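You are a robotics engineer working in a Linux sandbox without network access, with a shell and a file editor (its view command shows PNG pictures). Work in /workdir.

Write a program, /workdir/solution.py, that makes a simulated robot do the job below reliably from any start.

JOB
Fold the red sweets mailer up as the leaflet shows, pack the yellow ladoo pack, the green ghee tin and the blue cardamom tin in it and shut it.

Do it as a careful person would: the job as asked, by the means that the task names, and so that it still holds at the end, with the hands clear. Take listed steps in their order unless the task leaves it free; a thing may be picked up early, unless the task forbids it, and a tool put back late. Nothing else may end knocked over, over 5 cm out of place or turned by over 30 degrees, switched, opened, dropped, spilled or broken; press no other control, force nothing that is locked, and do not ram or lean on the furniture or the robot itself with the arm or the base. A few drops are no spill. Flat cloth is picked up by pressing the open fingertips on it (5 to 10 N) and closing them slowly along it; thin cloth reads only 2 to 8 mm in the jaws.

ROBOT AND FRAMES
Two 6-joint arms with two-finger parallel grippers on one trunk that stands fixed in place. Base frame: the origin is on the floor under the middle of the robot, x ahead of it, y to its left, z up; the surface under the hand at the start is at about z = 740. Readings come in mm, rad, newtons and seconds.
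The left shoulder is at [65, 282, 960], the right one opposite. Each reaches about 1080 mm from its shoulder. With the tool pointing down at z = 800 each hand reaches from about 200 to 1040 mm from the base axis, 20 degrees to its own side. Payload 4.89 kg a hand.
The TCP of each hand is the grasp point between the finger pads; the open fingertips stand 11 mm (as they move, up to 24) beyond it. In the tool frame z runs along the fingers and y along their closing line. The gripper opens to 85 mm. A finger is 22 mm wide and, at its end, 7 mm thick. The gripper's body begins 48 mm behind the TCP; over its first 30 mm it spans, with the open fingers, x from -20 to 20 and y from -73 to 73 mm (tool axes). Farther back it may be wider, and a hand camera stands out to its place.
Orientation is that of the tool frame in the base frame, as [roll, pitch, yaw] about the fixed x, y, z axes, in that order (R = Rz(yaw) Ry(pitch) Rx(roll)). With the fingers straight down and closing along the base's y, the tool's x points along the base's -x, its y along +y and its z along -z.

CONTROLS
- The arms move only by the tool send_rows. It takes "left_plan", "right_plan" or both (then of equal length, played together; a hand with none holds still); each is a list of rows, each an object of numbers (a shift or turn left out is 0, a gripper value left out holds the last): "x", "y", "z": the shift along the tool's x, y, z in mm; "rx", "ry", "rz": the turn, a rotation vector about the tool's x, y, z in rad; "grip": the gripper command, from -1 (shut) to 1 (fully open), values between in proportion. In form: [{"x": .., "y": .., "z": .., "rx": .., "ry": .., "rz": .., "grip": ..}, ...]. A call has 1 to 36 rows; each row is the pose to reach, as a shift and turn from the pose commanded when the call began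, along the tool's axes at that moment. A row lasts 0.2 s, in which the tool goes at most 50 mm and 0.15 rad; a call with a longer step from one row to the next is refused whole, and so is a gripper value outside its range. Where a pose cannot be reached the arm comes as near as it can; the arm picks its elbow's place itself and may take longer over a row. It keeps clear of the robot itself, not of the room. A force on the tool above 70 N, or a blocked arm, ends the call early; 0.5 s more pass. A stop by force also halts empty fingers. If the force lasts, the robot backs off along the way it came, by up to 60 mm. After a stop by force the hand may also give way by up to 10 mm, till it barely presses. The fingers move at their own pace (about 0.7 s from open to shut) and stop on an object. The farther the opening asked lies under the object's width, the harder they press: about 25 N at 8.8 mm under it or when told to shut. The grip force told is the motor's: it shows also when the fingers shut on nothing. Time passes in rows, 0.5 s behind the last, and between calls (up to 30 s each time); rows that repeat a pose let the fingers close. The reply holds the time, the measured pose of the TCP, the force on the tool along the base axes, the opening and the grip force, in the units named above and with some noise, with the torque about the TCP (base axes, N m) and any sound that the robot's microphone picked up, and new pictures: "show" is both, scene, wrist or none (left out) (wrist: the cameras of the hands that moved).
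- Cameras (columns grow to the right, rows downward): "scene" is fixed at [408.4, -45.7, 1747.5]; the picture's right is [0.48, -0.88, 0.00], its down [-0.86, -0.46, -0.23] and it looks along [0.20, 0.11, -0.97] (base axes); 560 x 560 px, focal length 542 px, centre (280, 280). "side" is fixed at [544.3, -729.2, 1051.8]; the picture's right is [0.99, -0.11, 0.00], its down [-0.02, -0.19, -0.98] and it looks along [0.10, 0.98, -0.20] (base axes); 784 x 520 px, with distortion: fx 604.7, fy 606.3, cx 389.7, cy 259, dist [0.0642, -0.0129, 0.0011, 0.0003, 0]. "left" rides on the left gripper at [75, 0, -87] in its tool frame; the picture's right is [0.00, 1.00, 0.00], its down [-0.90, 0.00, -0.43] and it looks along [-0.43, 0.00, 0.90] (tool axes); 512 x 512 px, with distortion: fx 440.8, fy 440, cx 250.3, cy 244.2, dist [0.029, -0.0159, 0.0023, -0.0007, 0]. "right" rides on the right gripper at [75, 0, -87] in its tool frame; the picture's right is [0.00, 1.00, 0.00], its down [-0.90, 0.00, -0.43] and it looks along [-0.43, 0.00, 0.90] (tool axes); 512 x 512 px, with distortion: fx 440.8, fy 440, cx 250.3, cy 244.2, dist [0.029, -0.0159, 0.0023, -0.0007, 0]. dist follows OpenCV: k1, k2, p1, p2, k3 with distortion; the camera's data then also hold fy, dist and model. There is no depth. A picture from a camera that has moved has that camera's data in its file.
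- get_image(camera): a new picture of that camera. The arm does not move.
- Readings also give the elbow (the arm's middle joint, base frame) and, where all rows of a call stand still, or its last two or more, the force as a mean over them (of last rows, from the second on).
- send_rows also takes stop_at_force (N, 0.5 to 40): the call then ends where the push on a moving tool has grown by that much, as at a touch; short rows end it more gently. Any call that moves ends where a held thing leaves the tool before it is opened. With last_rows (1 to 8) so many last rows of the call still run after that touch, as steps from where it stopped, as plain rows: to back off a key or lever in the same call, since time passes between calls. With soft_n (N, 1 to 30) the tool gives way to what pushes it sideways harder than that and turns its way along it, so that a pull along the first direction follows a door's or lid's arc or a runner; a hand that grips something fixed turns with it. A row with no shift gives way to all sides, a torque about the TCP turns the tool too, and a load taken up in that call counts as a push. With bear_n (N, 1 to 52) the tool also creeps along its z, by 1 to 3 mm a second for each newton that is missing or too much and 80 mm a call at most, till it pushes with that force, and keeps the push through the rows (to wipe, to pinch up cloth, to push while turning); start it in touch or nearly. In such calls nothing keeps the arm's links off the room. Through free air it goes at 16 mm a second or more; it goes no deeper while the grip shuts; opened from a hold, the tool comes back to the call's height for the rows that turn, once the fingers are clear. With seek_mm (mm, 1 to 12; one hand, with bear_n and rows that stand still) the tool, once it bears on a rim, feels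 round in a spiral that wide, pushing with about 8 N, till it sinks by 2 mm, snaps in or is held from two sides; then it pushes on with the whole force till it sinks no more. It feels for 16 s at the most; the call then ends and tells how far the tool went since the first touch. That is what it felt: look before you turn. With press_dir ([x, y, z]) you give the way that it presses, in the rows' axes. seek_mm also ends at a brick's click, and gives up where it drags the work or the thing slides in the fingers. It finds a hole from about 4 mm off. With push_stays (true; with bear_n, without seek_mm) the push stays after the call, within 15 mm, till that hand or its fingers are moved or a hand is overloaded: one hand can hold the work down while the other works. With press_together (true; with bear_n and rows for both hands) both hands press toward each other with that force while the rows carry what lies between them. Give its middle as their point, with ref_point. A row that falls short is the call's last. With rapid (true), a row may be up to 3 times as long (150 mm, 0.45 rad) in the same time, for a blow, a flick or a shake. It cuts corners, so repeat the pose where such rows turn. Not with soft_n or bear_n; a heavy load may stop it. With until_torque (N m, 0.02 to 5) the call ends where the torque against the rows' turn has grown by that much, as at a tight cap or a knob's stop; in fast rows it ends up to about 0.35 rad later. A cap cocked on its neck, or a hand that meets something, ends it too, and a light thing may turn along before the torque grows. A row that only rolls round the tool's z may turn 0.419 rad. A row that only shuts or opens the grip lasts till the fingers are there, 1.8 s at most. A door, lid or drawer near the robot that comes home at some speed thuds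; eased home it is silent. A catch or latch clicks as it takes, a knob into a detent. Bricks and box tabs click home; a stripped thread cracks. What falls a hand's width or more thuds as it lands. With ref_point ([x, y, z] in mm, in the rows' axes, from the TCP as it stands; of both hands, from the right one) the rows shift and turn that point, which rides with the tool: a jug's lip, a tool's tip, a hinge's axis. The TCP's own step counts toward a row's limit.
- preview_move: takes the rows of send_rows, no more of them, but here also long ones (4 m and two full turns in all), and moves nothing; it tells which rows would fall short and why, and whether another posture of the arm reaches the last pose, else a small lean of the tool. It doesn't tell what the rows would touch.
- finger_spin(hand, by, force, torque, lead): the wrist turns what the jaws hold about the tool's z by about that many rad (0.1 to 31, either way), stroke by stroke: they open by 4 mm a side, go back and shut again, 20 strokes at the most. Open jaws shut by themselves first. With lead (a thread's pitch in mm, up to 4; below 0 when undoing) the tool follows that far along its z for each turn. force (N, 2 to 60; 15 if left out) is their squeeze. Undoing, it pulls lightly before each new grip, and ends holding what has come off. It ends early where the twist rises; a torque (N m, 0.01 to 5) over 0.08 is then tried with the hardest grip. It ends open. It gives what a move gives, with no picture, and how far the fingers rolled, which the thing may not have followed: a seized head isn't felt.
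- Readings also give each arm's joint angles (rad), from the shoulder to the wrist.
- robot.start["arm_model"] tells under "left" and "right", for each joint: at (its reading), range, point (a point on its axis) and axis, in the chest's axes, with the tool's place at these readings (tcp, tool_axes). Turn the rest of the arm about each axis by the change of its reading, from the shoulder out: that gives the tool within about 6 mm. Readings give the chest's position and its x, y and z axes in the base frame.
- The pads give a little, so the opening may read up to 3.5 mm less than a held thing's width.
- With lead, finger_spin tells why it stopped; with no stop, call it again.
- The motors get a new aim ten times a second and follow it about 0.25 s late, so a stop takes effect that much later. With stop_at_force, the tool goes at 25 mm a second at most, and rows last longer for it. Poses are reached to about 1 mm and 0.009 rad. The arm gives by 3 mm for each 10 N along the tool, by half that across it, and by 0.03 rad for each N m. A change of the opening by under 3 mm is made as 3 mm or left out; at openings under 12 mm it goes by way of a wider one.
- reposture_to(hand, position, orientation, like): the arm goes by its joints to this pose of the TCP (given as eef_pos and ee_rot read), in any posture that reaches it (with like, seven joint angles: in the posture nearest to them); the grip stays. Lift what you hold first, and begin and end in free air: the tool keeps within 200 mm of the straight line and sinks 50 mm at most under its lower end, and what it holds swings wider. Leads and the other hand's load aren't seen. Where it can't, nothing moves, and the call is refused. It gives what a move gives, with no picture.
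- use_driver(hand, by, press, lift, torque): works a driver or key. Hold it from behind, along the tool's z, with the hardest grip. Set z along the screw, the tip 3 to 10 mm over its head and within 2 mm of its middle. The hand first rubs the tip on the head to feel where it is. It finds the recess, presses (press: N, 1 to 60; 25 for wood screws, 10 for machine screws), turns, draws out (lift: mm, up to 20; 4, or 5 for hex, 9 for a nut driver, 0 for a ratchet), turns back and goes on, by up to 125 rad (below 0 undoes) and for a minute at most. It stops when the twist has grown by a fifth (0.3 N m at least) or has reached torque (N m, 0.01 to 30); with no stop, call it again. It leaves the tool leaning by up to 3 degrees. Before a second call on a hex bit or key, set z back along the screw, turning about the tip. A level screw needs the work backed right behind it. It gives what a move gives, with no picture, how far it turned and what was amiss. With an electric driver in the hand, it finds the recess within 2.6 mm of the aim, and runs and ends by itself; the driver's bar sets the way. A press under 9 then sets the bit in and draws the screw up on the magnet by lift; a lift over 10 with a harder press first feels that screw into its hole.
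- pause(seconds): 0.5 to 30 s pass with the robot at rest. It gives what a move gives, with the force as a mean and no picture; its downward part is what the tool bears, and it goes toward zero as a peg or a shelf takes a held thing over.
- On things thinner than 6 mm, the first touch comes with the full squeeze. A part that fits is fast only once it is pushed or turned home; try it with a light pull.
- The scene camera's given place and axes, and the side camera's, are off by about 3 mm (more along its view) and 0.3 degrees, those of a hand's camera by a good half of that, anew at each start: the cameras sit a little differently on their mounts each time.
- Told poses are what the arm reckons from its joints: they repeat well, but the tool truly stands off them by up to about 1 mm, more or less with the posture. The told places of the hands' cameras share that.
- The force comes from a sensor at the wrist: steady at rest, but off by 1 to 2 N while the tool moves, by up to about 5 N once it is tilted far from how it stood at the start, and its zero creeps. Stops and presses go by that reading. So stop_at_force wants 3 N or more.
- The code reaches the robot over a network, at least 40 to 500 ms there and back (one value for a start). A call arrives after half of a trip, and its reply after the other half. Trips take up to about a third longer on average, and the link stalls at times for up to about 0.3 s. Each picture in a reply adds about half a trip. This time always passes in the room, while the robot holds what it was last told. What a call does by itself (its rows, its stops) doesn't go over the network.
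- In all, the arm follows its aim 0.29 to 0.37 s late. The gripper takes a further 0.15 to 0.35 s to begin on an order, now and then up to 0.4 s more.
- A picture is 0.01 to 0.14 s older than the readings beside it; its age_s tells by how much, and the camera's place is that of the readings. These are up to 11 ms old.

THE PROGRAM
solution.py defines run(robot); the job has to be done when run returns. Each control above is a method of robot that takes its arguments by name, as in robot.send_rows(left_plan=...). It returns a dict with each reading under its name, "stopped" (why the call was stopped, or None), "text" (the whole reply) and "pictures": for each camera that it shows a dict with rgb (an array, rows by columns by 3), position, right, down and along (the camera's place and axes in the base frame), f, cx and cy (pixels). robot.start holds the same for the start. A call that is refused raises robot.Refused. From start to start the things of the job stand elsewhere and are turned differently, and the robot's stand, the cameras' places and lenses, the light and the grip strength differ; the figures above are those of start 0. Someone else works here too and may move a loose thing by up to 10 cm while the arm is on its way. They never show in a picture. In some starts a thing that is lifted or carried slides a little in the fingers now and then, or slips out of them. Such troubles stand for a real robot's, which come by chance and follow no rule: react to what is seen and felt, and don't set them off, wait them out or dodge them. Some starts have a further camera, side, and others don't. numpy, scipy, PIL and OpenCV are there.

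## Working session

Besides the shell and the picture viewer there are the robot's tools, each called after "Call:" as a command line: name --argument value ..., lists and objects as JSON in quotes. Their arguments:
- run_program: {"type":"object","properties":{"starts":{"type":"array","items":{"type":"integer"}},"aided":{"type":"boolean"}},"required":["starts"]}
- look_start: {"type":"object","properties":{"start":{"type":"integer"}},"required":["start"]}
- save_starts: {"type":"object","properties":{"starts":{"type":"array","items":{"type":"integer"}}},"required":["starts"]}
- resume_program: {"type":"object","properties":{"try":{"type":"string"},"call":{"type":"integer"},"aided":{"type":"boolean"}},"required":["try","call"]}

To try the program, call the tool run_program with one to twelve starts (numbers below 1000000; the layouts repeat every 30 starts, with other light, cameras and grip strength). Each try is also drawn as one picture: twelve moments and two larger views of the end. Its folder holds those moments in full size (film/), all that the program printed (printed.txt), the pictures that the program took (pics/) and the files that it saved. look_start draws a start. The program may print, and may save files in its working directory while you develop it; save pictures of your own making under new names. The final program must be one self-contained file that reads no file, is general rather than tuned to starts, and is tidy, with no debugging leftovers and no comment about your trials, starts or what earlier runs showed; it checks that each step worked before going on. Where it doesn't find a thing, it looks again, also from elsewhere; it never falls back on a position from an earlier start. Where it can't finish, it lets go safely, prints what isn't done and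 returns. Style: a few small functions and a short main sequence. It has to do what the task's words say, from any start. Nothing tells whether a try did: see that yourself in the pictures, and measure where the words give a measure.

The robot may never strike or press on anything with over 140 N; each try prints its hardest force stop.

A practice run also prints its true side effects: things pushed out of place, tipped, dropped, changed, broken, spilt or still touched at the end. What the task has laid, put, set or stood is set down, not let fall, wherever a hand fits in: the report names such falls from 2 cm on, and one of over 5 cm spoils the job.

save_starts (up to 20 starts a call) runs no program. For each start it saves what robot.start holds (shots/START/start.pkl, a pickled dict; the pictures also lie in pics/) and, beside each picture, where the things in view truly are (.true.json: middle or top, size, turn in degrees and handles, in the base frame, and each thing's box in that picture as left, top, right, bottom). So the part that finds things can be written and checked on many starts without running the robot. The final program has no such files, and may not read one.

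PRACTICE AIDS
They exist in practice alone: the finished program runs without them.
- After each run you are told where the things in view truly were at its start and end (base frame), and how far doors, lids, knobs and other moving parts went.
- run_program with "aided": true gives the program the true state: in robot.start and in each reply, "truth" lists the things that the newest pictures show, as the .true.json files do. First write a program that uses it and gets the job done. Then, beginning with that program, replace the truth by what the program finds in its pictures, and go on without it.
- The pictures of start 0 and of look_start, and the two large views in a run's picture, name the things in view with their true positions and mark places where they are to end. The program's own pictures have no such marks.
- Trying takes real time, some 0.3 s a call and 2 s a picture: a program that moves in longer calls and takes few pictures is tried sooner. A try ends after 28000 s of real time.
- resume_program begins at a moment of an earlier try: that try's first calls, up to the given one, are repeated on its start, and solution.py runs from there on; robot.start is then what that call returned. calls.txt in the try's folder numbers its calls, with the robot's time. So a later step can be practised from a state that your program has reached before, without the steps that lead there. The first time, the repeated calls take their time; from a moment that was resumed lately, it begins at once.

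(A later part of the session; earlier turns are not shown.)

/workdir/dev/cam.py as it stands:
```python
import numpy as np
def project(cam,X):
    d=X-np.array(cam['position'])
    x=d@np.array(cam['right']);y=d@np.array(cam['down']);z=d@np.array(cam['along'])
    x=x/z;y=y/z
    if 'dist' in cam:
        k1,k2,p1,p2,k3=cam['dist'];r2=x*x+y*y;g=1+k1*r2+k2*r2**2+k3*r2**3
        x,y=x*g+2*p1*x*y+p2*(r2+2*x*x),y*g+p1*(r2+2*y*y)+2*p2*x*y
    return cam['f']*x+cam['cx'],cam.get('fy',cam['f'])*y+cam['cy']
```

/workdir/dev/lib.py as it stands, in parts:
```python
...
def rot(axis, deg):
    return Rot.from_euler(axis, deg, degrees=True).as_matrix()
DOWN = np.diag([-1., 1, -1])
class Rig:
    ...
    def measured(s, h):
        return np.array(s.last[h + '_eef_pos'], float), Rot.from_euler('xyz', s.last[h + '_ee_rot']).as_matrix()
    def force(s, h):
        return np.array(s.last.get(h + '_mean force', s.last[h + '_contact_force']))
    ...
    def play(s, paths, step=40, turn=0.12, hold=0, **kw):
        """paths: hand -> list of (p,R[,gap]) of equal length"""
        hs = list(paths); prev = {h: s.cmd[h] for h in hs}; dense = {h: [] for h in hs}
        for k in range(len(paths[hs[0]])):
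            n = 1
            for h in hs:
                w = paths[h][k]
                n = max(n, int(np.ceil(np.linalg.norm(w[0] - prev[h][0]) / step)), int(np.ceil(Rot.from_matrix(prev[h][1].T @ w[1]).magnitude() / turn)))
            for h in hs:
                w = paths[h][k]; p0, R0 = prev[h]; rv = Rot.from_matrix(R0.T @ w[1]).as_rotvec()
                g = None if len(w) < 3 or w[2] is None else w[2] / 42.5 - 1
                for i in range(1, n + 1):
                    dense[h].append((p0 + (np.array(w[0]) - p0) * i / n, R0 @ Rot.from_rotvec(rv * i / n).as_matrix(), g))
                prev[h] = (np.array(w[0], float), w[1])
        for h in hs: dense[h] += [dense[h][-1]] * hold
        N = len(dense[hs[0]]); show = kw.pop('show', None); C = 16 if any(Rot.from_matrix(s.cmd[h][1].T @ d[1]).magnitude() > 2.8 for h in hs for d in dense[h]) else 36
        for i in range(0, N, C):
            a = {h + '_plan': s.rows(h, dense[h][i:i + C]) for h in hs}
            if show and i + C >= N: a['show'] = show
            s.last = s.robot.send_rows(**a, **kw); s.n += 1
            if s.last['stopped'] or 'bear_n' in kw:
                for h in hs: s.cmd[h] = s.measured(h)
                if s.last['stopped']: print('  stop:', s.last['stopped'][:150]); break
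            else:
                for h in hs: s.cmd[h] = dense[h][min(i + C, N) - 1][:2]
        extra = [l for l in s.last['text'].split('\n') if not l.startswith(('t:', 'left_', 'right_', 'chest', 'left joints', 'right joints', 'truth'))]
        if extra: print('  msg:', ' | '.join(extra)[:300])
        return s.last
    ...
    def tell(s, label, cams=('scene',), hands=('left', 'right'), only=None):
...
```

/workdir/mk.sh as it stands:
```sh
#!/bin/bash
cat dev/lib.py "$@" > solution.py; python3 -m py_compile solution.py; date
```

View /workdir/v/a.png

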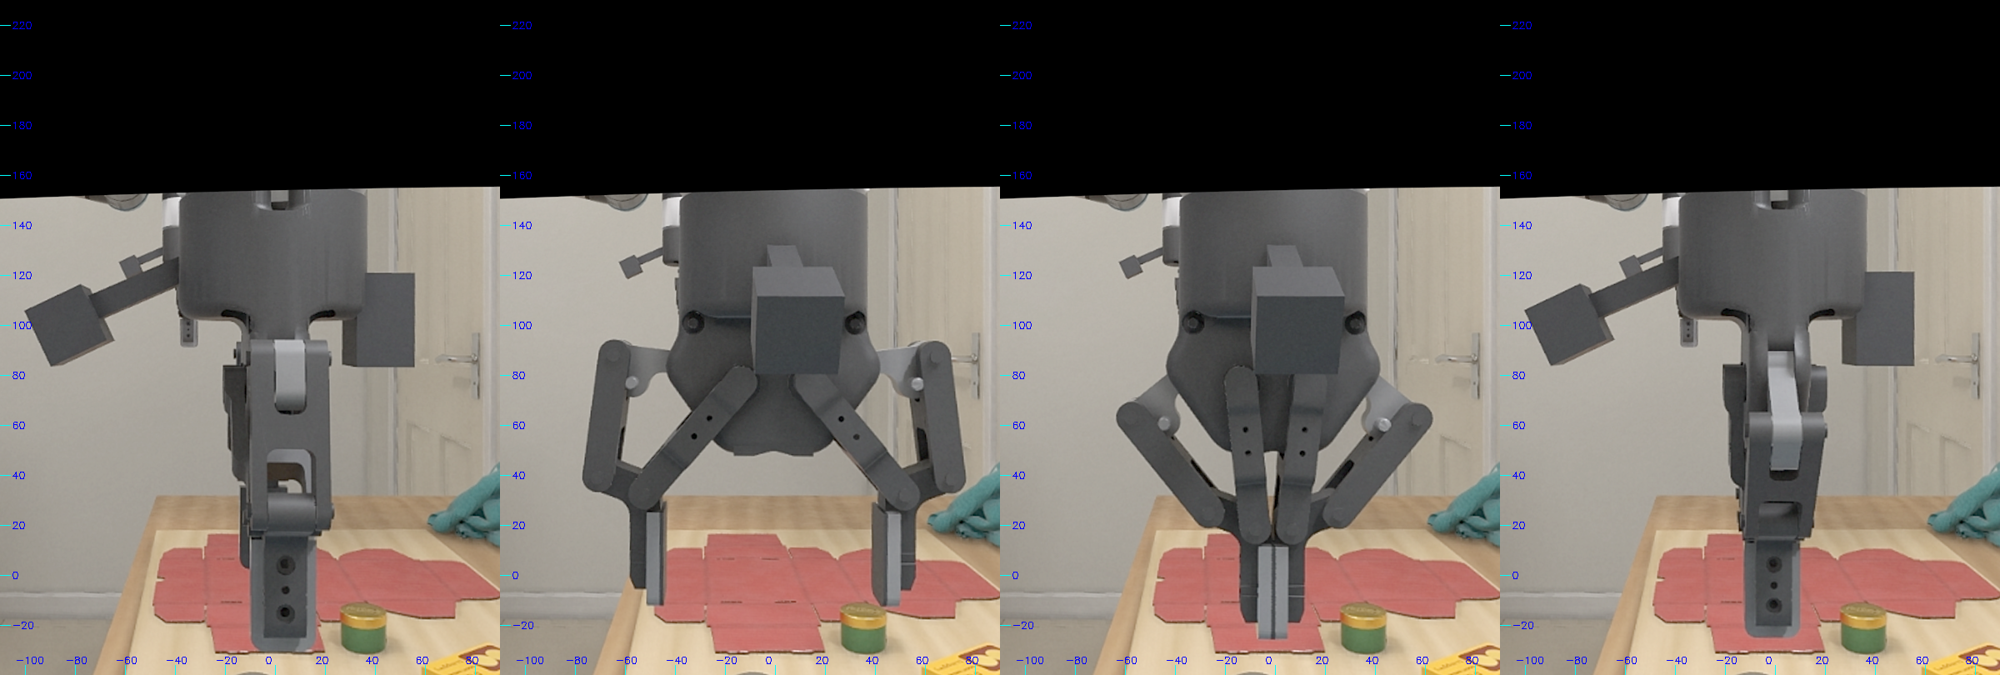

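```bash
cd /workdir
cat >> dev/lib.py <<'E'

TIP = 24.5
def unit(v):
    v = np.array(v, float); return v / np.linalg.norm(v)
def frame(z, x):
    z = unit(z); x = unit(np.array(x, float) - z * (z @ x)); return np.column_stack([x, np.cross(z, x), z])
class Box:
    def __init__(s, x, y, yaw):
        s.o = np.array([x, y, 752.]); s.R = rot('z', yaw)
    def p(s, X, Y, Z): return s.o + s.R @ np.array([X, Y, Z], float)
    def tip(s, P, R, gap=None, off=(0, 0, TIP)):
        R = s.R @ R
        return (s.p(*P) - R @ np.array(off, float), R, gap)
def box_from(g):
    m = g.T['M']; return Box(m['centre'][0], m['centre'][1], m['yaw'] + 90)
sind = lambda a: np.sin(np.radians(a))
cosd = lambda a: np.cos(np.radians(a))
E
sed -i "s/if s.last\['stopped'\]: print('  stop:', s.last\['stopped'\]\[:150\]); break/if s.last['stopped']: break/; s/if extra: print('  msg:', ' | '.join(extra)\[:300\])/if extra and 'as much as was asked' not in extra[0]: print('  msg:', ' | '.join(extra)[:300])/" dev/lib.py
cat > dev/e2.py <<'E'

def run(robot):
    g=Rig(robot); B=Box(600,219,1)
    RH=rot('x',35)@DOWN
    LH=rot('x',0)@DOWN
    g.play({'left':[B.tip((-140,50,60),LH,0)],'right':[B.tip((25,-65,60),RH,0)]},hold=2)
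    g.play({'right':[B.tip((25,-65,15),RH,0)]})
    g.play({'right':[B.tip((25,-65,0),RH,0)]},step=2,stop_at_force=4)
    d=g.cmd['right'][1].T@[0,0,-1]
    g.play({'right':[g.cmd['right']]},hold=5,bear_n=12,press_dir=d.tolist(),push_stays=True)
    g.play({'left':[B.tip((-138,50,8),LH,0)]})
    g.play({'left':[B.tip((-138,50,-3),LH,0)]},step=1,stop_at_force=3)
    g.tell('down')
    p=g.cmd['left'][0]; z0=p[2]-TIP-752
    g.play({'left':[B.tip((-138,50,z0+0.4),LH,0)]})
    g.play({'left':[B.tip((-128,50,z0+0.4),LH,0)]},step=0.5,stop_at_force=4)
    g.tell('edge')
    X0=(B.R.T@(g.cmd['left'][0]-B.o))[0]; print('X0',X0,z0)
    r=-59-(X0+11)-1.0
    def arc(a,r): return B.tip((-59-11-r*cosd(a),50,z0+0.4+r*sind(a)),LH,0)
    g.play({'left':[arc(0,r),arc(3,r),arc(6,r)]},hold=2); g.tell('6')
    g.play({'left':[arc(a,r-a*0.05) for a in range(9,22,3)]},hold=2); g.tell('21')
    g.play({'left':[arc(a,r-a*0.1) for a in range(24,46,3)]},hold=2); g.tell('45',('scene','side'))
    def push(a,h=40): return B.tip((-59-11-1.5/sind(a)-(h-1.5)*cosd(a)/sind(a),50,h),LH,0)
    g.play({'left':[push(50)]},hold=2); g.tell('50')
    g.play({'left':[push(30)]},hold=4); g.tell('rel')
    g.play({'left':[push(90)]},hold=2,step=8); g.tell('90')
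    g.play({'left':[push(35)]},hold=4); g.tell('rel')
    g.play({'left':[push(90),B.tip((-40,50,54),LH,0)]},hold=2,step=8); g.tell('120')
    g.play({'left':[push(40)]},hold=4); g.tell('rel')
    g.play({'left':[push(90),B.tip((-40,50,54),LH,0),B.tip((-20,50,30),LH,0)]},hold=2,step=8); g.tell('150')
    g.play({'left':[B.tip((-40,50,54),LH,0),push(40)]},hold=4); g.tell('rel',('scene','side'))
    robot.pause(seconds=20); g.tell('wait')
E
./mk.sh dev/e2.py
```

```text
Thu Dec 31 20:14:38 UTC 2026
```

Call:
run_program --starts '[0]' --aided true

```text
start 0: the program ran to its end; ended at 67 s after 36 calls; force stops 0; side effects: mailer is still touched; picture: runs/005_start0/film.png
truly, at the start (base frame, mm): red sweets mailer middle [600.0, 219.0, 753.0], turned -89.0 degrees; yellow ladoo pack middle [768.0, -110.0, 770.0], turned 34.0 degrees; red sweets mailer inside top [604.0, 219.0, 755.0], turned -89.0 degrees; green ghee tin middle [697.0, 12.0, 770.0], turned 160.0 degrees; blue cardamom tin middle [580.0, -134.0, 767.0], turned -45.0 degrees; red sweets mailer left front ear middle [508.0, 333.0, 753.0], turned to -0.0 degrees (shut 90.0, open 0.0); red sweets mailer front wall middle [509.0, 217.0, 753.0], turned to 0.0 degrees (shut 90.0, open 0.0); red sweets mailer left outer wall middle [597.0, 344.0, 753.0], turned to 0.0 degrees (shut 90.0, open 0.0); red sweets mailer left wall top middle [597.0, 378.0, 753.0], turned to -0.0 degrees (shut 90.0, open 0.0); red sweets mailer left inner wall middle [596.0, 413.0, 753.0], turned to -0.0 degrees (shut 90.0, open 0.0); red sweets mailer left back ear middle [687.0, 336.0, 753.0], turned to 0.0 degrees (shut 90.0, open 0.0); red sweets mailer back wall middle [690.0, 220.0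, 753.0], turned to -0.0 degrees (shut 90.0, open 0.0); red sweets mailer right front ear middle [512.0, 101.0, 753.0], turned to -0.0 degrees (shut 90.0, open 0.0); red sweets mailer right outer wall middle [602.0, 94.0, 753.0], turned to 0.0 degrees (shut 90.0, open 0.0); pale packing board middle [684.0, 145.0, 746.0], turned -89.0 degrees; red sweets mailer right inner wall middle [603.0, 24.0, 753.0], turned to -0.0 degrees (shut 90.0, open 0.0)
truly, at the end (base frame, mm): red sweets mailer middle [600.0, 219.0, 753.0], turned -89.0 degrees; yellow ladoo pack middle [768.0, -110.0, 770.0], turned 34.0 degrees; red sweets mailer inside top [604.0, 219.0, 755.0], turned -89.0 degrees; green ghee tin middle [697.0, 12.0, 770.0], turned 160.0 degrees; blue cardamom tin middle [580.0, -134.0, 767.0], turned -45.0 degrees; red sweets mailer right outer wall middle [602.0, 94.0, 753.0], turned to 0.0 degrees (shut 90.0, open 0.0); pale packing board middle [684.0, 145.0, 746.0], turned -89.0 degrees; red sweets mailer right back ear middle [691.0, 104.0, 753.0], turned to 0.0 degrees (shut 90.0, open 0.0); red sweets mailer front wall middle [510.0, 217.0, 754.0], turned to 1.1 degrees (shut 90.0, open 0.0); red sweets mailer right wall top middle [603.0, 59.0, 753.0], turned to -0.0 degrees (shut 90.0, open 0.0); red sweets mailer left front ear middle [509.0, 334.0, 754.0], turned to -0.0 degrees (shut 90.0, open 0.0); red sweets mailer back wall middle [691.0, 220.0, 753.0], turned to 0.0 degrees (shut 90.0, open 0.0); red sweets mailer right inner wall middle [603.0, 25.0, 753.0], turned to -0.0 degrees (shut 90.0, open 0.0); red sweets mailer right front ear middle [513.0, 101.0, 754.0], turned to 0.0 degrees (shut 90.0, open 0.0); red sweets mailer left outer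 wall middle [598.0, 344.0, 753.0], turned to -0.0 degrees (shut 90.0, open 0.0); red sweets mailer right lid wing middle [782.0, 116.0, 753.0], turned to 0.0 degrees (shut 90.0, open 0.0)
truly, parts that move: red sweets mailer left front ear turns from 90 (shut) to 0 (open) degrees: -0 at the start, -0 to -0 on the way, -0 at the end; red sweets mailer front wall turns from 90 (shut) to 0 (open) degrees: 0 at the start, 0 to 1.2 on the way, 1.1 at the end; red sweets mailer left outer wall turns from 90 (shut) to 0 (open) degrees: 0 at the start, 0 to 0 on the way, -0 at the end; red sweets mailer left wall top turns from 90 (shut) to 0 (open) degrees: -0 at the start, -0 to -0 on the way, 0 at the end; red sweets mailer left inner wall turns from 90 (shut) to 0 (open) degrees: -0 at the start, -0 to -0 on the way, -0 at the end; red sweets mailer left back ear turns from 90 (shut) to 0 (open) degrees: 0 at the start, 0 to 0 on the way, 0 at the end; red sweets mailer back wall turns from 90 (shut) to 0 (open) degrees: -0 at the start, -0 to -0 on the way, 0 at the end; red sweets mailer right front ear turns from 90 (shut) to 0 (open) degrees: -0 at the start, -0 to -0 on the way, 0 at the end
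[7] down: M[600, 219, 753] y-89.0 t0  | L[460.9, 266.4, 775.7] F[0.6, -1.0, 0.6] g0 R[626.3, 140.4, 776.5] F[-2.7, -0.8, 11.0] g0
[10] edge: M[600, 219, 753] y-89.0 t0  | L[465.9, 266.4, 776.1] F[-0.7, -0.8, -0.4] g0 R[626.6, 140.4, 776.4] F[-2.1, -0.7, 12.3] g0
X0 -133.25233185534483 -0.7999999999999545
[12] 6: M[600, 219, 753] y-89.0 t0 fw=1 | L[467.2, 267.5, 782.8] F[-0.1, -0.3, -0.4] g0 R[626.6, 140.4, 776.4] F[-2.3, -0.8, 12.5] g0
[14] 21: M[600, 219, 753] y-89.0 t0 fw=1 | L[472.0, 267.3, 798.2] F[-0.4, -0.2, 0.4] g0 R[626.7, 140.4, 776.4] F[-2.1, -0.8, 12.4] g0
[17] 45: M[600, 219, 753] y-89.0 t0 fw=1 | L[488.4, 267.1, 817.0] F[-0.5, -1.3, -0.5] g0 R[626.7, 140.4, 776.4] F[-2.0, -0.9, 12.4] g0
[19] 50: M[600, 219, 753] y-89.0 t0 fw=1 | L[495.2, 267.4, 816.7] F[-0.3, -0.8, 0.2] g0 R[626.7, 140.4, 776.4] F[-2.0, -0.8, 12.4] g0
[21] rel: M[600, 219, 753] y-89.0 t0 fw=1 | L[459.3, 266.8, 816.0] F[0.1, -0.5, 0.0] g0 R[626.7, 140.4, 776.4] F[-1.7, -0.9, 12.4] g0
[23] 90: M[600, 219, 753] y-89.0 t0 fw=1 | L[527.8, 268.5, 816.9] F[-0.4, -0.5, 0.6] g0 R[626.7, 140.4, 776.4] F[-2.0, -0.7, 12.4] g0
[25] rel: M[600, 219, 753] y-89.0 t0 fw=1 | L[471.9, 267.0, 816.8] F[-0.2, -0.5, 0.4] g0 R[626.7, 140.4, 776.4] F[-1.8, -0.6, 12.4] g0
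[27] 120: M[600, 219, 753] y-89.0 t0 fw=1 | L[559.2, 268.8, 830.9] F[-0.9, -0.6, 0.2] g0 R[626.8, 140.4, 776.4] F[-1.8, -0.7, 12.4] g0
[29] rel: M[600, 219, 753] y-89.0 t0 fw=1 | L[480.9, 267.3, 816.3] F[-0.1, -0.3, -0.1] g0 R[626.8, 140.5, 776.4] F[-2.2, -1.8, 12.2] g0
[31] 150: M[600, 219, 753] y-89.0 t0 fw=1 | L[579.1, 268.9, 806.6] F[-0.3, -0.6, -0.2] g0 R[626.8, 140.6, 776.4] F[-2.2, -2.9, 12.6] g0
[34] rel: M[600, 219, 753] y-89.0 t0 fw=1 | L[481.0, 267.2, 816.5] F[0.2, -0.4, 0.4] g0 R[626.8, 140.5, 776.4] F[-2.6, -1.3, 12.1] g0
[35] wait: M[600, 219, 753] y-89.0 t0 fw=1 | L[481.0, 267.2, 816.5] F[0.2, -0.4, 0.4] g0 R[626.8, 140.5, 776.4] F[-2.6, -1.3, 12.1] g0
```

```bash
cd /workdir && cat > dev/e3.py <<'E'

def run(robot):
    g=Rig(robot); B=Box(600,219,1)
    RH=rot('x',35)@DOWN
    g.play({'left':[B.tip((-140,50,60),DOWN,0)],'right':[B.tip((35,-65,60),RH,0)]},hold=2)
    g.play({'right':[B.tip((35,-65,15),RH,0)]})
    g.play({'right':[B.tip((35,-65,0),RH,0)]},step=2,stop_at_force=4)
    d=g.cmd['right'][1].T@[0,0,-1]
    g.play({'right':[g.cmd['right']]},hold=5,bear_n=15,press_dir=d.tolist(),push_stays=True)
    Z=rot('z',-90)@DOWN  # tool y -> +X, camera at +Y
    V=[('side',DOWN,0,(-11,0,TIP)),('back',Z,0,(0,7,TIP)),('inner',rot('y',-10)@Z,85,(0,-42.5,11.3))]
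    for name,R,gap,off in V:
        g.play({'left':[B.tip((-128,50,40),R,gap,off)]},hold=4)
        g.play({'left':[B.tip((-128,50,7),R,gap,off)]})
        g.play({'left':[B.tip((-128,50,-4),R,gap,off)]},step=1,stop_at_force=3)
        loc=lambda: B.R.T@(g.measured('left')[0]+g.measured('left')[1]@np.array(off)-B.o)
        z0=loc()[2]+0.3
        g.play({'left':[B.tip((-128,50,z0),R,gap,off)]})
        g.play({'left':[B.tip((-115,50,z0),R,gap,off)]},step=0.5,stop_at_force=4)
        X0=loc()[0]; print(name,'z0',z0,'X0',X0)
        for dx in (1,2,3):
            g.play({'left':[B.tip((X0+dx,50,z0),R,gap,off)]},hold=2); print('  ',dx,g.force('left'),loc().round(1))
            if g.force('left')[0]<-6: break
        r=-59-X0-dx
        for a in (1,2,4,8,14):
            g.play({'left':[B.tip((-59-r*cosd(a),50,z0+r*sind(a)),R,gap,off)]},step=1.5,hold=2); print('  a',a,g.force('left'),loc().round(1))
        g.tell(name,('left',),('left',))
        if g.T['M front wall']['now']>8:
            g.play({'left':[B.tip((-135,50,z0+14),R,gap,off),B.tip((-135,50,40),R,0,off)]},hold=3); g.tell('rel',('left',),('left',))
            g.play({'left':[B.tip((-110,50,40),DOWN,0),B.tip((-110,50,2.5),DOWN,0),B.tip((-110,50,40),DOWN,0)]},step=8,hold=1)
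        else: g.play({'left':[B.tip((-128,50,40),R,gap,off)]})
E
./mk.sh dev/e3.py
```

```text
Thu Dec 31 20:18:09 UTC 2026
```

Call:
run_program --starts '[0]' --aided true

```text
start 0: the program ran to its end; ended at 85 s after 49 calls; force stops 0; side effects: mailer is still touched; picture: runs/006_start0/film.png
truly, at the start (base frame, mm): red sweets mailer middle [600.0, 219.0, 753.0], turned -89.0 degrees; yellow ladoo pack middle [768.0, -110.0, 770.0], turned 34.0 degrees; red sweets mailer inside top [604.0, 219.0, 755.0], turned -89.0 degrees; green ghee tin middle [697.0, 12.0, 770.0], turned 160.0 degrees; blue cardamom tin middle [580.0, -134.0, 767.0], turned -45.0 degrees; red sweets mailer left front ear middle [508.0, 333.0, 753.0], turned to -0.0 degrees (shut 90.0, open 0.0); red sweets mailer front wall middle [509.0, 217.0, 753.0], turned to 0.0 degrees (shut 90.0, open 0.0); red sweets mailer left outer wall middle [597.0, 344.0, 753.0], turned to 0.0 degrees (shut 90.0, open 0.0); red sweets mailer left wall top middle [597.0, 378.0, 753.0], turned to -0.0 degrees (shut 90.0, open 0.0); red sweets mailer left inner wall middle [596.0, 413.0, 753.0], turned to -0.0 degrees (shut 90.0, open 0.0); red sweets mailer left back ear middle [687.0, 336.0, 753.0], turned to 0.0 degrees (shut 90.0, open 0.0); red sweets mailer back wall middle [690.0, 220.0, 753.0], turned to -0.0 degrees (shut 90.0, open 0.0); red sweets mailer right front ear middle [512.0, 101.0, 753.0], turned to -0.0 degrees (shut 90.0, open 0.0); red sweets mailer right outer wall middle [602.0, 94.0, 753.0], turned to 0.0 degrees (shut 90.0, open 0.0); pale packing board middle [684.0, 145.0, 746.0], turned -89.0 degrees; red sweets mailer right inner wall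 middle [603.0, 24.0, 753.0], turned to -0.0 degrees (shut 90.0, open 0.0)
truly, at the end (base frame, mm): red sweets mailer middle [604.0, 220.0, 753.0], turned -91.0 degrees; yellow ladoo pack middle [768.0, -110.0, 770.0], turned 34.0 degrees; red sweets mailer inside top [608.0, 220.0, 755.0], turned -91.0 degrees; green ghee tin middle [697.0, 12.0, 770.0], turned 160.0 degrees; blue cardamom tin middle [580.0, -134.0, 767.0], turned -45.0 degrees; pale packing board middle [684.0, 145.0, 746.0], turned -89.0 degrees; red sweets mailer right outer wall middle [602.0, 95.0, 753.0], turned to 0.0 degrees (shut 90.0, open 0.0); red sweets mailer right back ear middle [691.0, 102.0, 753.0], turned to 0.0 degrees (shut 90.0, open 0.0); red sweets mailer front wall middle [514.0, 223.0, 754.0], turned to 0.3 degrees (shut 90.0, open 0.0); red sweets mailer right wall top middle [601.0, 61.0, 753.0], turned to -0.0 degrees (shut 90.0, open 0.0); red sweets mailer left front ear middle [518.0, 339.0, 754.0], turned to 0.0 degrees (shut 90.0, open 0.0); red sweets mailer back wall middle [695.0, 218.0, 753.0], turned to 0.0 degrees (shut 90.0, open 0.0); red sweets mailer right inner wall middle [600.0, 26.0, 753.0], turned to -0.0 degrees (shut 90.0, open 0.0); red sweets mailer right front ear middle [513.0, 106.0, 754.0], turned to 0.0 degrees (shut 90.0, open 0.0); red sweets mailer left outer wall middle [607.0, 345.0, 753.0], turned to -0.0 degrees (shut 90.0, open 0.0); red sweets mailer right lid wing middle [782.0, 111.0, 753.0], turned to 0.0 degrees (shut 90.0, open 0.0)
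truly, parts that move: red sweets mailer left front ear turns from 90 (shut) to 0 (open) degrees: -0 at the start, -0 to -0 on the way, 0 at the end; red sweets mailer front wall turns from 90 (shut) to 0 (open) degrees: 0 at the start, 0 to 3.6 on the way, 0.3 at the end; red sweets mailer left outer wall turns from 90 (shut) to 0 (open) degrees: 0 at the start, 0 to 0 on the way, -0 at the end; red sweets mailer left wall top turns from 90 (shut) to 0 (open) degrees: -0 at the start, -0 to -0 on the way, 0 at the end; red sweets mailer left inner wall turns from 90 (shut) to 0 (open) degrees: -0 at the start, -0 to -0 on the way, -0 at the end; red sweets mailer left back ear turns from 90 (shut) to 0 (open) degrees: 0 at the start, 0 to 0 on the way, 0 at the end; red sweets mailer back wall turns from 90 (shut) to 0 (open) degrees: -0 at the start, -0 to -0 on the way, 0 at the end; red sweets mailer right front ear turns from 90 (shut) to 0 (open) degrees: -0 at the start, -0 to -0 on the way, 0 at the end
side z0 -0.2999689273247668 X0 -121.99988598545607
   1 [-3.11  1.19  0.38] [-122.    49.8   -0.5]
   2 [-3.8   1.03  0.65] [-121.3   50.2   -0.3]
   3 [-4.08  0.86  0.89] [-120.6   50.5   -0.4]
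  a 1 [-3.54  1.    0.16] [-120.6   50.7    0.5]
  a 2 [-3.55  1.12 -0.65] [-120.6   50.6    1.2]
  a 4 [-4.12  0.21 -0.61] [-120.1   50.4    3.5]
  a 8 [-0.12 -0.53 -0.57] [-118.8   49.7    7.7]
  a 14 [-0.18 -0.46 -0.48] [-117.3   50.    14.2]
[18] side: M[601, 219, 753] y-90.0 t0 fw=1 | L[470.8, 266.7, 790.7] F[-0.2, -0.5, -0.5] g0
back z0 -0.1888203569092866 X0 -118.84324117927292
   1 [-1.3  -1.17  0.04] [-118.4   49.8   -0.3]
   2 [-3.86  0.76  0.99] [-117.6   50.2   -0.4]
   3 [-3.95  1.1   1.07] [-117.6   50.3   -0.4]
  a 1 [-4.66  1.1  -0.01] [-116.6   51.     0.5]
  a 2 [-4.22  0.92 -0.29] [-116.5   51.4    0.8]
  a 4 [-3.42  0.48 -0.56] [-116.3   50.7    3.2]
  a 8 [-0.39 -0.22 -0.04] [-114.8   50.3    7.6]
  a 14 [-0.91 -0.51  0.18] [-114.1   49.7   12.9]
[33] back: M[603, 220, 753] y-91.0 t0  | L[478.1, 266.6, 789.4] F[-0.9, -0.5, 0.2] g0
inner z0 0.9894735658983109 X0 -116.9247981898956
   1 [-2.07 -1.   -0.23] [-116.5   50.2    1.3]
   2 [-3.69  0.6  -0.05] [-116.1   50.2    1.4]
   3 [-5.44  1.07  0.4 ] [-115.7   50.7    1.1]
  a 1 [-5.2   1.29  0.4 ] [-115.6   50.8    1.1]
  a 2 [-5.15  2.55 -0.92] [-114.7   50.7    2.1]
  a 4 [-4.07  1.75 -1.72] [-114.6   51.1    4. ]
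  a 8 [-0.66 -0.47 -0.66] [-113.    50.5    8.4]
  a 14 [-0.6  -0.08 -0.36] [-111.8   50.3   13.8]
[48] inner: M[604, 220, 753] y-91.0 t0  | L[527.1, 268.1, 784.6] F[-0.6, -0.1, -0.4] g85
```

```bash
cd /workdir && cat > dev/e3.py <<'E'

def run(robot):
    g=Rig(robot); B=Box(600,219,1)
    RH=rot('x',35)@DOWN
    g.play({'left':[B.tip((-140,30,60),DOWN,0)],'right':[B.tip((35,25,60),RH,0)]},hold=2)
    g.play({'right':[B.tip((35,25,15),RH,0)]})
    g.play({'right':[B.tip((35,25,0),RH,0)]},step=2,stop_at_force=4)
    d=g.cmd['right'][1].T@[0,0,-1]
    g.play({'right':[g.cmd['right']]},hold=5,bear_n=20,press_dir=d.tolist(),push_stays=True)
    Z=rot('z',-90)@DOWN  # tool y -> +X, camera at +Y
    V=[('side',DOWN,0,(-11,0,TIP)),('back',Z,0,(0,7,TIP)),('inner',rot('y',-10)@Z,85,(0,-42.5,11.3))]
    Y=22
    for name,R,gap,off in V:
        g.play({'left':[B.tip((-128,Y,40),R,gap,off)]},hold=4)
        g.play({'left':[B.tip((-128,Y,7),R,gap,off)]})
        g.play({'left':[B.tip((-128,Y,-4),R,gap,off)]},step=1,stop_at_force=3)
        loc=lambda: B.R.T@(g.measured('left')[0]+g.measured('left')[1]@np.array(off)-B.o)
        z0=loc()[2]+0.3
        g.play({'left':[B.tip((-128,Y,z0),R,gap,off)]})
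        g.play({'left':[B.tip((-115,Y,z0),R,gap,off)]},step=0.5,stop_at_force=4)
        X0=loc()[0]; print(name,'z0',z0,'X0',X0)
        for dx in (2,3,4,5):
            g.play({'left':[B.tip((X0+dx,Y,z0),R,gap,off)]},hold=2); print('  ',dx,g.force('left'),loc().round(1))
            if g.force('left')[0]<-8: break
        r=-59-X0-dx
        for a in (2,4,8,14):
            g.play({'left':[B.tip((-59-r*cosd(a),Y,z0+r*sind(a)),R,gap,off)]},step=1.5,hold=2); print('  a',a,g.force('left'),loc().round(1))
        g.tell(name,('left',),('left',))
        if g.T['M front wall']['now']>8:
            g.play({'left':[B.tip((-135,Y,z0+14),R,gap,off),B.tip((-135,Y,40),R,0,off)]},hold=3); g.tell('rel',('left',),('left',))
            g.play({'left':[B.tip((-110,Y,40),DOWN,0),B.tip((-110,Y,2.5),DOWN,0),B.tip((-110,Y,40),DOWN,0)]},step=8,hold=1)
        else: g.play({'left':[B.tip((-128,Y,40),R,gap,off)]})
E
./mk.sh dev/e3.py
```

```text
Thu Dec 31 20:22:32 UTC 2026
```

Call:
run_program --starts '[0]' --aided true

```text
start 0: the program ran to its end; ended at 103 s after 53 calls; force stops 0; side effects: mailer is still touched; picture: runs/007_start0/film.png
truly, at the start (base frame, mm): red sweets mailer middle [600.0, 219.0, 753.0], turned -89.0 degrees; yellow ladoo pack middle [768.0, -110.0, 770.0], turned 34.0 degrees; red sweets mailer inside top [604.0, 219.0, 755.0], turned -89.0 degrees; green ghee tin middle [697.0, 12.0, 770.0], turned 160.0 degrees; blue cardamom tin middle [580.0, -134.0, 767.0], turned -45.0 degrees; red sweets mailer left front ear middle [508.0, 333.0, 753.0], turned to -0.0 degrees (shut 90.0, open 0.0); red sweets mailer front wall middle [509.0, 217.0, 753.0], turned to 0.0 degrees (shut 90.0, open 0.0); red sweets mailer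 left outer wall middle [597.0, 344.0, 753.0], turned to 0.0 degrees (shut 90.0, open 0.0); red sweets mailer left wall top middle [597.0, 378.0, 753.0], turned to -0.0 degrees (shut 90.0, open 0.0); red sweets mailer left inner wall middle [596.0, 413.0, 753.0], turned to -0.0 degrees (shut 90.0, open 0.0); red sweets mailer left back ear middle [687.0, 336.0, 753.0], turned to 0.0 degrees (shut 90.0, open 0.0); red sweets mailer back wall middle [690.0, 220.0, 753.0], turned to -0.0 degrees (shut 90.0, open 0.0); red sweets mailer right front ear middle [512.0, 101.0, 753.0], turned to -0.0 degrees (shut 90.0, open 0.0); red sweets mailer right outer wall middle [602.0, 94.0, 753.0], turned to 0.0 degrees (shut 90.0, open 0.0); pale packing board middle [684.0, 145.0, 746.0], turned -89.0 degrees; red sweets mailer right inner wall middle [603.0, 24.0, 753.0], turned to -0.0 degrees (shut 90.0, open 0.0)
truly, at the end (base frame, mm): red sweets mailer middle [603.0, 219.0, 753.0], turned -89.0 degrees; yellow ladoo pack middle [768.0, -110.0, 770.0], turned 34.0 degrees; red sweets mailer inside top [607.0, 219.0, 755.0], turned -89.0 degrees; green ghee tin middle [697.0, 12.0, 770.0], turned 160.0 degrees; blue cardamom tin middle [580.0, -134.0, 767.0], turned -45.0 degrees; red sweets mailer back wall middle [693.0, 220.0, 753.0], turned to 0.0 degrees (shut 90.0, open 0.0); red sweets mailer front wall middle [512.0, 218.0, 753.0], turned to -0.0 degrees (shut 90.0, open 0.0); pale packing board middle [684.0, 145.0, 746.0], turned -89.0 degrees; red sweets mailer left front ear middle [512.0, 334.0, 753.0], turned to 0.0 degrees (shut 90.0, open 0.0); red sweets mailer left back ear middle [691.0, 336.0, 753.0], turned to 0.0 degrees (shut 90.0, open 0.0);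 red sweets mailer left outer wall middle [601.0, 344.0, 754.0], turned to 0.0 degrees (shut 90.0, open 0.0); red sweets mailer right back ear middle [693.0, 104.0, 754.0], turned to 0.0 degrees (shut 90.0, open 0.0); red sweets mailer right outer wall middle [604.0, 94.0, 754.0], turned to 0.0 degrees (shut 90.0, open 0.0); red sweets mailer lid middle [782.0, 221.0, 753.0], turned to -0.0 degrees (shut 90.0, open 0.0); red sweets mailer right front ear middle [515.0, 102.0, 753.0], turned to 0.0 degrees (shut 90.0, open 0.0); red sweets mailer left wall top middle [601.0, 379.0, 754.0], turned to -0.0 degrees (shut 90.0, open 0.0)
truly, parts that move: red sweets mailer left front ear turns from 90 (shut) to 0 (open) degrees: -0 at the start, -0 to -0 on the way, 0 at the end; red sweets mailer front wall turns from 90 (shut) to 0 (open) degrees: 0 at the start, 0 to 11.5 on the way, -0 at the end; red sweets mailer left outer wall turns from 90 (shut) to 0 (open) degrees: 0 at the start, 0 to 0 on the way, 0 at the end; red sweets mailer left wall top turns from 90 (shut) to 0 (open) degrees: -0 at the start, -0 to -0 on the way, -0 at the end; red sweets mailer left inner wall turns from 90 (shut) to 0 (open) degrees: -0 at the start, -0 to -0 on the way, -0 at the end; red sweets mailer left back ear turns from 90 (shut) to 0 (open) degrees: 0 at the start, 0 to 0 on the way, 0 at the end; red sweets mailer back wall turns from 90 (shut) to 0 (open) degrees: -0 at the start, -0 to -0 on the way, 0 at the end; red sweets mailer right front ear turns from 90 (shut) to 0 (open) degrees: -0 at the start, -0 to -0 on the way, 0 at the end
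side z0 -0.19996892732474408 X0 -122.34630142414409
   2 [-4.53 -2.6   0.4 ] [-121.8   22.    -0.4]
   3 [-7.95 -0.63  1.01] [-121.4   22.3   -0.5]
   4 [-8.54 -1.2   1.01] [-120.9   22.4   -0.5]
  a 2 [-9.03 -1.71 -0.21] [-120.5   22.7    0.3]
  a 4 [-8.02 -1.42 -0.71] [-120.3   22.5    2.6]
  a 8 [-8.03 -1.35 -1.46] [-120.1   22.5    5.7]
  a 14 [-7.67 -2.39 -2.  ] [-119.2   22.8   11.9]
[17] side: M[601, 219, 753] y-89.0 t0 fw=12 | L[469.6, 239.5, 788.5] F[-7.7, -2.4, -2.0] g0
[19] rel: M[601, 219, 753] y-89.0 t0  | L[454.2, 239.0, 816.5] F[-0.7, -0.4, 0.2] g0
back z0 -0.29579813076766187 X0 -119.48149319877774
   2 [-3.46 -2.78 -0.21] [-119.    21.6   -0.3]
   3 [-7.24 -1.7   1.03] [-118.7   21.8   -0.2]
   4 [-7.43 -1.69  1.26] [-118.7   21.8   -0.2]
   5 [-9.28 -3.    1.92] [-118.3   21.9   -0.2]
  a 2 [-9.48 -1.07 -0.09] [-118.1   21.9    0.7]
  a 4 [-10.11  -0.35   0.21] [-118.1   22.     1.6]
  a 8 [-10.77  -0.41   0.08] [-117.7   21.9    5.4]
  a 14 [-9.91 -0.31 -1.56] [-116.6   21.9   11.6]
[34] back: M[602, 219, 753] y-89.0 t0 fw=11 | L[476.3, 238.7, 788.2] F[-9.9, -0.3, -1.6] g0
[36] rel: M[602, 219, 753] y-89.0 t0  | L[458.0, 238.3, 816.7] F[-0.4, -0.2, -0.0] g0
inner z0 0.8892514372858387 X0 -119.403429039093
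   2 [-5.34  0.51  0.92] [-119.    22.1    0.5]
   3 [-7.73 -1.13  1.06] [-118.8   22.1    0.4]
   4 [-11.29  -0.03   1.91] [-118.7   22.1    0.4]
  a 2 [-8.87 -0.52 -0.36] [-118.1   21.9    1.4]
  a 4 [-7.86 -1.2  -1.09] [-117.9   22.2    3.3]
  a 8 [-7.87 -1.29 -1.29] [-117.3   21.7    7.4]
  a 14 [-7.52 -0.7  -2.16] [-116.5   22.2   13.2]
[50] inner: M[603, 219, 753] y-89.0 t0 fw=12 | L[523.1, 240.0, 783.4] F[-7.5, -0.7, -2.2] g86
[52] rel: M[603, 219, 753] y-89.0 t0  | L[504.8, 239.3, 809.9] F[-0.3, -0.3, -0.3] g0
```

```bash
cd /workdir
cat > dev/e4.py <<'E'

def run(robot):
    g=Rig(robot); B=Box(600,219,1)
    RH=rot('x',35)@DOWN
    g.play({'left':[B.tip((-140,30,60),DOWN,0)],'right':[B.tip((35,25,60),RH,0)]},hold=2)
    g.play({'right':[B.tip((35,25,15),RH,0)]})
    g.play({'right':[B.tip((35,25,0),RH,0)]},step=2,stop_at_force=4)
    d=g.cmd['right'][1].T@[0,0,-1]
    g.play({'right':[g.cmd['right']]},hold=5,bear_n=20,press_dir=d.tolist(),push_stays=True)
    R=DOWN;gap=0;off=(-11,0,TIP);Y=28
    g.play({'left':[B.tip((-128,Y,7),R,gap,off)]})
    g.play({'left':[B.tip((-128,Y,0.2),R,gap,off)]},step=2)
    P=lambda X,Z: B.tip((X,Y,Z),R,gap,off)
    r=59
    g.play({'left':[P(-118,0.2)]},step=2,hold=1)
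    def T(l): g.tell(l,('left',),('left',))
    g.play({'left':[P(-59-r*cosd(a),r*sind(a)) for a in range(3,25,3)]},hold=2);T('24')
    g.play({'left':[P(-59-r*cosd(a),r*sind(a)) for a in range(27,40,3)]},hold=2);T('39')
    g.play({'left':[P(-108,30)]},hold=2,step=4);T('under')
    g.play({'left':[P(-135,12)]},hold=2,step=8);T('rel')
    def push(a,h): return P(-59-1.5/sind(a)-(h-1.5)*cosd(a)/sind(a),h)
    g.play({'left':[P(-135,3),P(-118,3)]+[P(-59-r*cosd(a),r*sind(a)) for a in range(6,45,6)]+[push(60,35)]},hold=2,step=8);T('60')
    g.play({'left':[P(-135,12)]},hold=2,step=8);T('rel')
    g.play({'left':[P(-135,3),P(-118,3)]+[P(-59-r*cosd(a),r*sind(a)) for a in range(6,45,6)]+[push(60,35),push(90,45)]},hold=2,step=8);T('90')
    g.play({'left':[P(-135,30)]},hold=2,step=8);T('rel')
    g.play({'left':[push(90,45),P(-44,55),P(-25,50)]},hold=2,step=8);T('120')
    g.play({'left':[P(-44,55),P(-125,45)]},hold=2,step=8);T('rel')
    g.play({'left':[push(90,45),P(-44,55),P(-25,50),P(-10,30)]},hold=2,step=8);T('150')
    g.play({'left':[P(-25,50),P(-44,62),P(-125,55)]},hold=2,step=8);T('rel')
    robot.pause(seconds=20); T('wait')
    g.play({'left':[push(90,55),P(-44,58),P(-25,50),P(-10,30),P(-2,8)]},hold=2,step=8);T('180')
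    g.play({'left':[P(-10,30),P(-25,55),P(-44,70),P(-125,65)]},hold=2,step=8);T('rel')
    robot.pause(seconds=20); T('wait')
E
./mk.sh dev/e4.py
```

```text
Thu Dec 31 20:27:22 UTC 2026
```

Call:
run_program --starts '[0]' --aided true

```text
start 0: the program ran to its end; ended at 110 s after 39 calls; force stops 0; side effects: mailer is still touched; picture: runs/008_start0/film.png
truly, at the start (base frame, mm): red sweets mailer middle [600.0, 219.0, 753.0], turned -89.0 degrees; yellow ladoo pack middle [768.0, -110.0, 770.0], turned 34.0 degrees; red sweets mailer inside top [604.0, 219.0, 755.0], turned -89.0 degrees; green ghee tin middle [697.0, 12.0, 770.0], turned 160.0 degrees; blue cardamom tin middle [580.0, -134.0, 767.0], turned -45.0 degrees; red sweets mailer left front ear middle [508.0, 333.0, 753.0], turned to -0.0 degrees (shut 90.0, open 0.0); red sweets mailer front wall middle [509.0, 217.0, 753.0], turned to 0.0 degrees (shut 90.0, open 0.0); red sweets mailer left outer wall middle [597.0, 344.0, 753.0], turned to 0.0 degrees (shut 90.0, open 0.0); red sweets mailer left wall top middle [597.0, 378.0, 753.0], turned to -0.0 degrees (shut 90.0, open 0.0); red sweets mailer left inner wall middle [596.0, 413.0, 753.0], turned to -0.0 degrees (shut 90.0, open 0.0); red sweets mailer left back ear middle [687.0, 336.0, 753.0], turned to 0.0 degrees (shut 90.0, open 0.0); red sweets mailer back wall middle [690.0, 220.0, 753.0], turned to -0.0 degrees (shut 90.0, open 0.0); red sweets mailer right front ear middle [512.0, 101.0, 753.0], turned to -0.0 degrees (shut 90.0, open 0.0); red sweets mailer right outer wall middle [602.0, 94.0, 753.0], turned to 0.0 degrees (shut 90.0, open 0.0); pale packing board middle [684.0, 145.0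, 746.0], turned -89.0 degrees; red sweets mailer right inner wall middle [603.0, 24.0, 753.0], turned to -0.0 degrees (shut 90.0, open 0.0)
truly, at the end (base frame, mm): red sweets mailer middle [601.0, 219.0, 753.0], turned -89.0 degrees; yellow ladoo pack middle [768.0, -110.0, 770.0], turned 34.0 degrees; red sweets mailer inside top [605.0, 219.0, 755.0], turned -89.0 degrees; green ghee tin middle [697.0, 12.0, 770.0], turned 160.0 degrees; blue cardamom tin middle [580.0, -134.0, 767.0], turned -45.0 degrees; red sweets mailer back wall middle [691.0, 220.0, 753.0], turned to 0.0 degrees (shut 90.0, open 0.0); pale packing board middle [684.0, 145.0, 746.0], turned -89.0 degrees; red sweets mailer front wall middle [511.0, 217.0, 754.0], turned to 0.2 degrees (shut 90.0, open 0.0); red sweets mailer left back ear middle [688.0, 337.0, 753.0], turned to 0.0 degrees (shut 90.0, open 0.0); red sweets mailer left outer wall middle [599.0, 344.0, 754.0], turned to 0.0 degrees (shut 90.0, open 0.0); red sweets mailer left front ear middle [510.0, 334.0, 754.0], turned to -0.0 degrees (shut 90.0, open 0.0); red sweets mailer right back ear middle [692.0, 104.0, 754.0], turned to 0.0 degrees (shut 90.0, open 0.0); red sweets mailer right outer wall middle [603.0, 94.0, 753.0], turned to 0.0 degrees (shut 90.0, open 0.0); red sweets mailer lid middle [780.0, 222.0, 753.0], turned to -0.0 degrees (shut 90.0, open 0.0); red sweets mailer left wall top middle [598.0, 379.0, 754.0], turned to -0.0 degrees (shut 90.0, open 0.0); red sweets mailer left lid wing middle [779.0, 327.0, 753.0], turned to 0.0 degrees (shut 90.0, open 0.0)
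truly, parts that move: red sweets mailer left front ear turns from 90 (shut) to 0 (open) degrees: -0 at the start, -0 to -0 on the way, -0 at the end; red sweets mailer front wall turns from 90 (shut) to 0 (open) degrees: 0 at the start, 0 to 0.2 on the way, 0.2 at the end; red sweets mailer left outer wall turns from 90 (shut) to 0 (open) degrees: 0 at the start, 0 to 0 on the way, 0 at the end; red sweets mailer left wall top turns from 90 (shut) to 0 (open) degrees: -0 at the start, -0 to -0 on the way, -0 at the end; red sweets mailer left inner wall turns from 90 (shut) to 0 (open) degrees: -0 at the start, -0 to -0 on the way, -0 at the end; red sweets mailer left back ear turns from 90 (shut) to 0 (open) degrees: 0 at the start, 0 to 0 on the way, 0 at the end; red sweets mailer back wall turns from 90 (shut) to 0 (open) degrees: -0 at the start, -0 to -0 on the way, 0 at the end; red sweets mailer right front ear turns from 90 (shut) to 0 (open) degrees: -0 at the start, -0 to -0 on the way, 0 at the end
[9] 24: M[601, 219, 753] y-89.0 t0  | L[474.9, 244.5, 800.4] F[-0.1, -0.4, -0.2] g0
[11] 39: M[601, 219, 753] y-89.0 t0  | L[483.2, 245.1, 813.8] F[-0.5, -0.6, -0.3] g0
[13] under: M[601, 219, 753] y-89.0 t0  | L[480.0, 244.8, 807.1] F[0.7, -1.0, 0.6] g0
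[15] rel: M[601, 219, 753] y-89.0 t0  | L[453.0, 244.6, 789.2] F[0.2, -0.7, 0.6] g0
[17] 60: M[601, 219, 753] y-89.0 t0  | L[507.9, 245.1, 811.6] F[-0.3, -0.5, 0.6] g0
[19] rel: M[601, 219, 753] y-89.0 t0  | L[452.7, 244.2, 789.2] F[-0.6, -0.8, 0.4] g0
[21] 90: M[601, 219, 753] y-89.0 t0  | L[527.3, 245.4, 821.7] F[-0.4, -0.5, -0.4] g0
[23] rel: M[601, 219, 753] y-89.0 t0  | L[453.0, 244.3, 806.8] F[0.6, -0.8, -0.4] g0
[25] 120: M[601, 219, 753] y-89.0 t0  | L[562.7, 246.4, 826.4] F[-0.3, -0.6, 0.4] g0
[27] rel: M[601, 219, 753] y-89.0 t0  | L[462.4, 244.4, 821.8] F[0.3, -0.6, 0.5] g0
[29] 150: M[601, 219, 753] y-89.0 t0  | L[577.6, 246.7, 806.3] F[0.1, -0.6, 0.2] g0
[31] rel: M[601, 219, 753] y-89.0 t0  | L[462.8, 244.4, 831.7] F[-0.2, -0.6, 0.3] g0
[32] wait: M[601, 219, 753] y-89.0 t0  | L[462.8, 244.4, 831.7] F[-0.2, -0.6, 0.3] g0
[34] 180: M[601, 219, 753] y-89.0 t0  | L[585.7, 246.4, 784.6] F[-0.3, -0.7, 0.1] g0
[36] rel: M[601, 219, 753] y-89.0 t0  | L[463.2, 244.2, 842.3] F[0.1, -0.8, 0.2] g0
[37] wait: M[601, 219, 753] y-89.0 t0  | L[463.2, 244.2, 842.3] F[0.1, -0.8, 0.2] g0
```

```bash
cd /workdir && cat >> dev/lib.py <<'E'

def loc(g, B, h, off=(0, 0, TIP)):
    p, R = g.measured(h); return B.R.T @ (p + R @ np.array(off, float) - B.o)
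def hold_floor(g, B, h, P, R, n=20, gap=0, off=(0, 0, TIP)):
    g.play({h: [B.tip((P[0], P[1], 12), R, gap, off)]})
    g.play({h: [B.tip((P[0], P[1], -3), R, gap, off)]}, step=2, stop_at_force=4)
    d = g.cmd[h][1].T @ [0, 0, -1]
    g.play({h: [g.cmd[h]]}, hold=5, bear_n=n, press_dir=d.tolist(), push_stays=True)
def edge_lift(g, B, h, P, inward, R, off, gap=0, rise=25, n=9, step=1.5):
    """P: point on the flap's free edge, inward: box direction toward its hinge"""
    inward = np.array([*inward, 0.]); P = np.array([*P, 0.]) - 5 * inward
    g.play({h: [B.tip(P + [0, 0, 7], R, gap, off)]})
    g.play({h: [B.tip(P + [0, 0, -4], R, gap, off)]}, step=1.5, stop_at_force=3)
    p, Rw = g.cmd[h]; a = loc(g, B, h, off)
    p = p + [0, 0, 0.3] + B.R @ inward * 3
    d = Rw.T @ B.R @ inward
    g.play({h: [(p, Rw)] * 6 + [(p + [0, 0, rise], Rw)]}, step=step, bear_n=n, press_dir=d.tolist())
    print('  lift', a.round(1), '->', loc(g, B, h, off).round(1), g.force(h).round(1))
E
cat > dev/e4.py <<'E'

def run(robot):
    g=Rig(robot); B=Box(600,219,1)
    RH=rot('x',35)@DOWN
    g.play({'left':[B.tip((-140,30,60),DOWN,0)],'right':[B.tip((35,25,60),RH,0)]},hold=2)
    hold_floor(g,B,'right',(35,25),RH)
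    R=DOWN;gap=0;off=(-11,0,TIP);Y=28
    P=lambda X,Z: B.tip((X,Y,Z),R,gap,off)
    def T(l): g.tell(l,('left',),('left',))
    edge_lift(g,B,'left',(-122,Y),(1,0),R,off,rise=30); T('30')
    if g.T['M front wall']['now']<10: return
    def push(a,h): return P(-59-1.5/sind(a)-(h-1.5)*cosd(a)/sind(a),h)
    g.play({'left':[push(40,30)]},hold=2,step=3);T('40')
    g.play({'left':[push(60,35)]},hold=2,step=8);T('60')
    g.play({'left':[P(-135,12)]},hold=2,step=8);T('rel')
    g.play({'left':[P(-135,3),P(-118,3),push(60,35),push(90,45)]},hold=2,step=8);T('90')
    g.play({'left':[P(-135,30)]},hold=2,step=8);T('rel')
    g.play({'left':[P(-135,10),push(90,45),P(-44,55),P(-25,50)]},hold=2,step=8);T('120')
    g.play({'left':[P(-44,55),P(-125,45)]},hold=2,step=8);T('rel')
    g.play({'left':[push(90,45),P(-44,55),P(-25,50),P(-10,30)]},hold=2,step=8);T('150')
    g.play({'left':[P(-25,50),P(-44,62),P(-125,55)]},hold=2,step=8);T('rel')
    robot.pause(seconds=10); T('wait')
    g.play({'left':[push(90,55),P(-44,58),P(-25,50),P(-10,30),P(-2,8)]},hold=2,step=8);T('180')
    g.play({'left':[P(-10,30),P(-25,55),P(-44,70),P(-125,65)]},hold=2,step=8);T('rel')
    robot.pause(seconds=20); T('wait')
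E
./mk.sh dev/e4.py
```

```text
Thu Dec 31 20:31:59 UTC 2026
```

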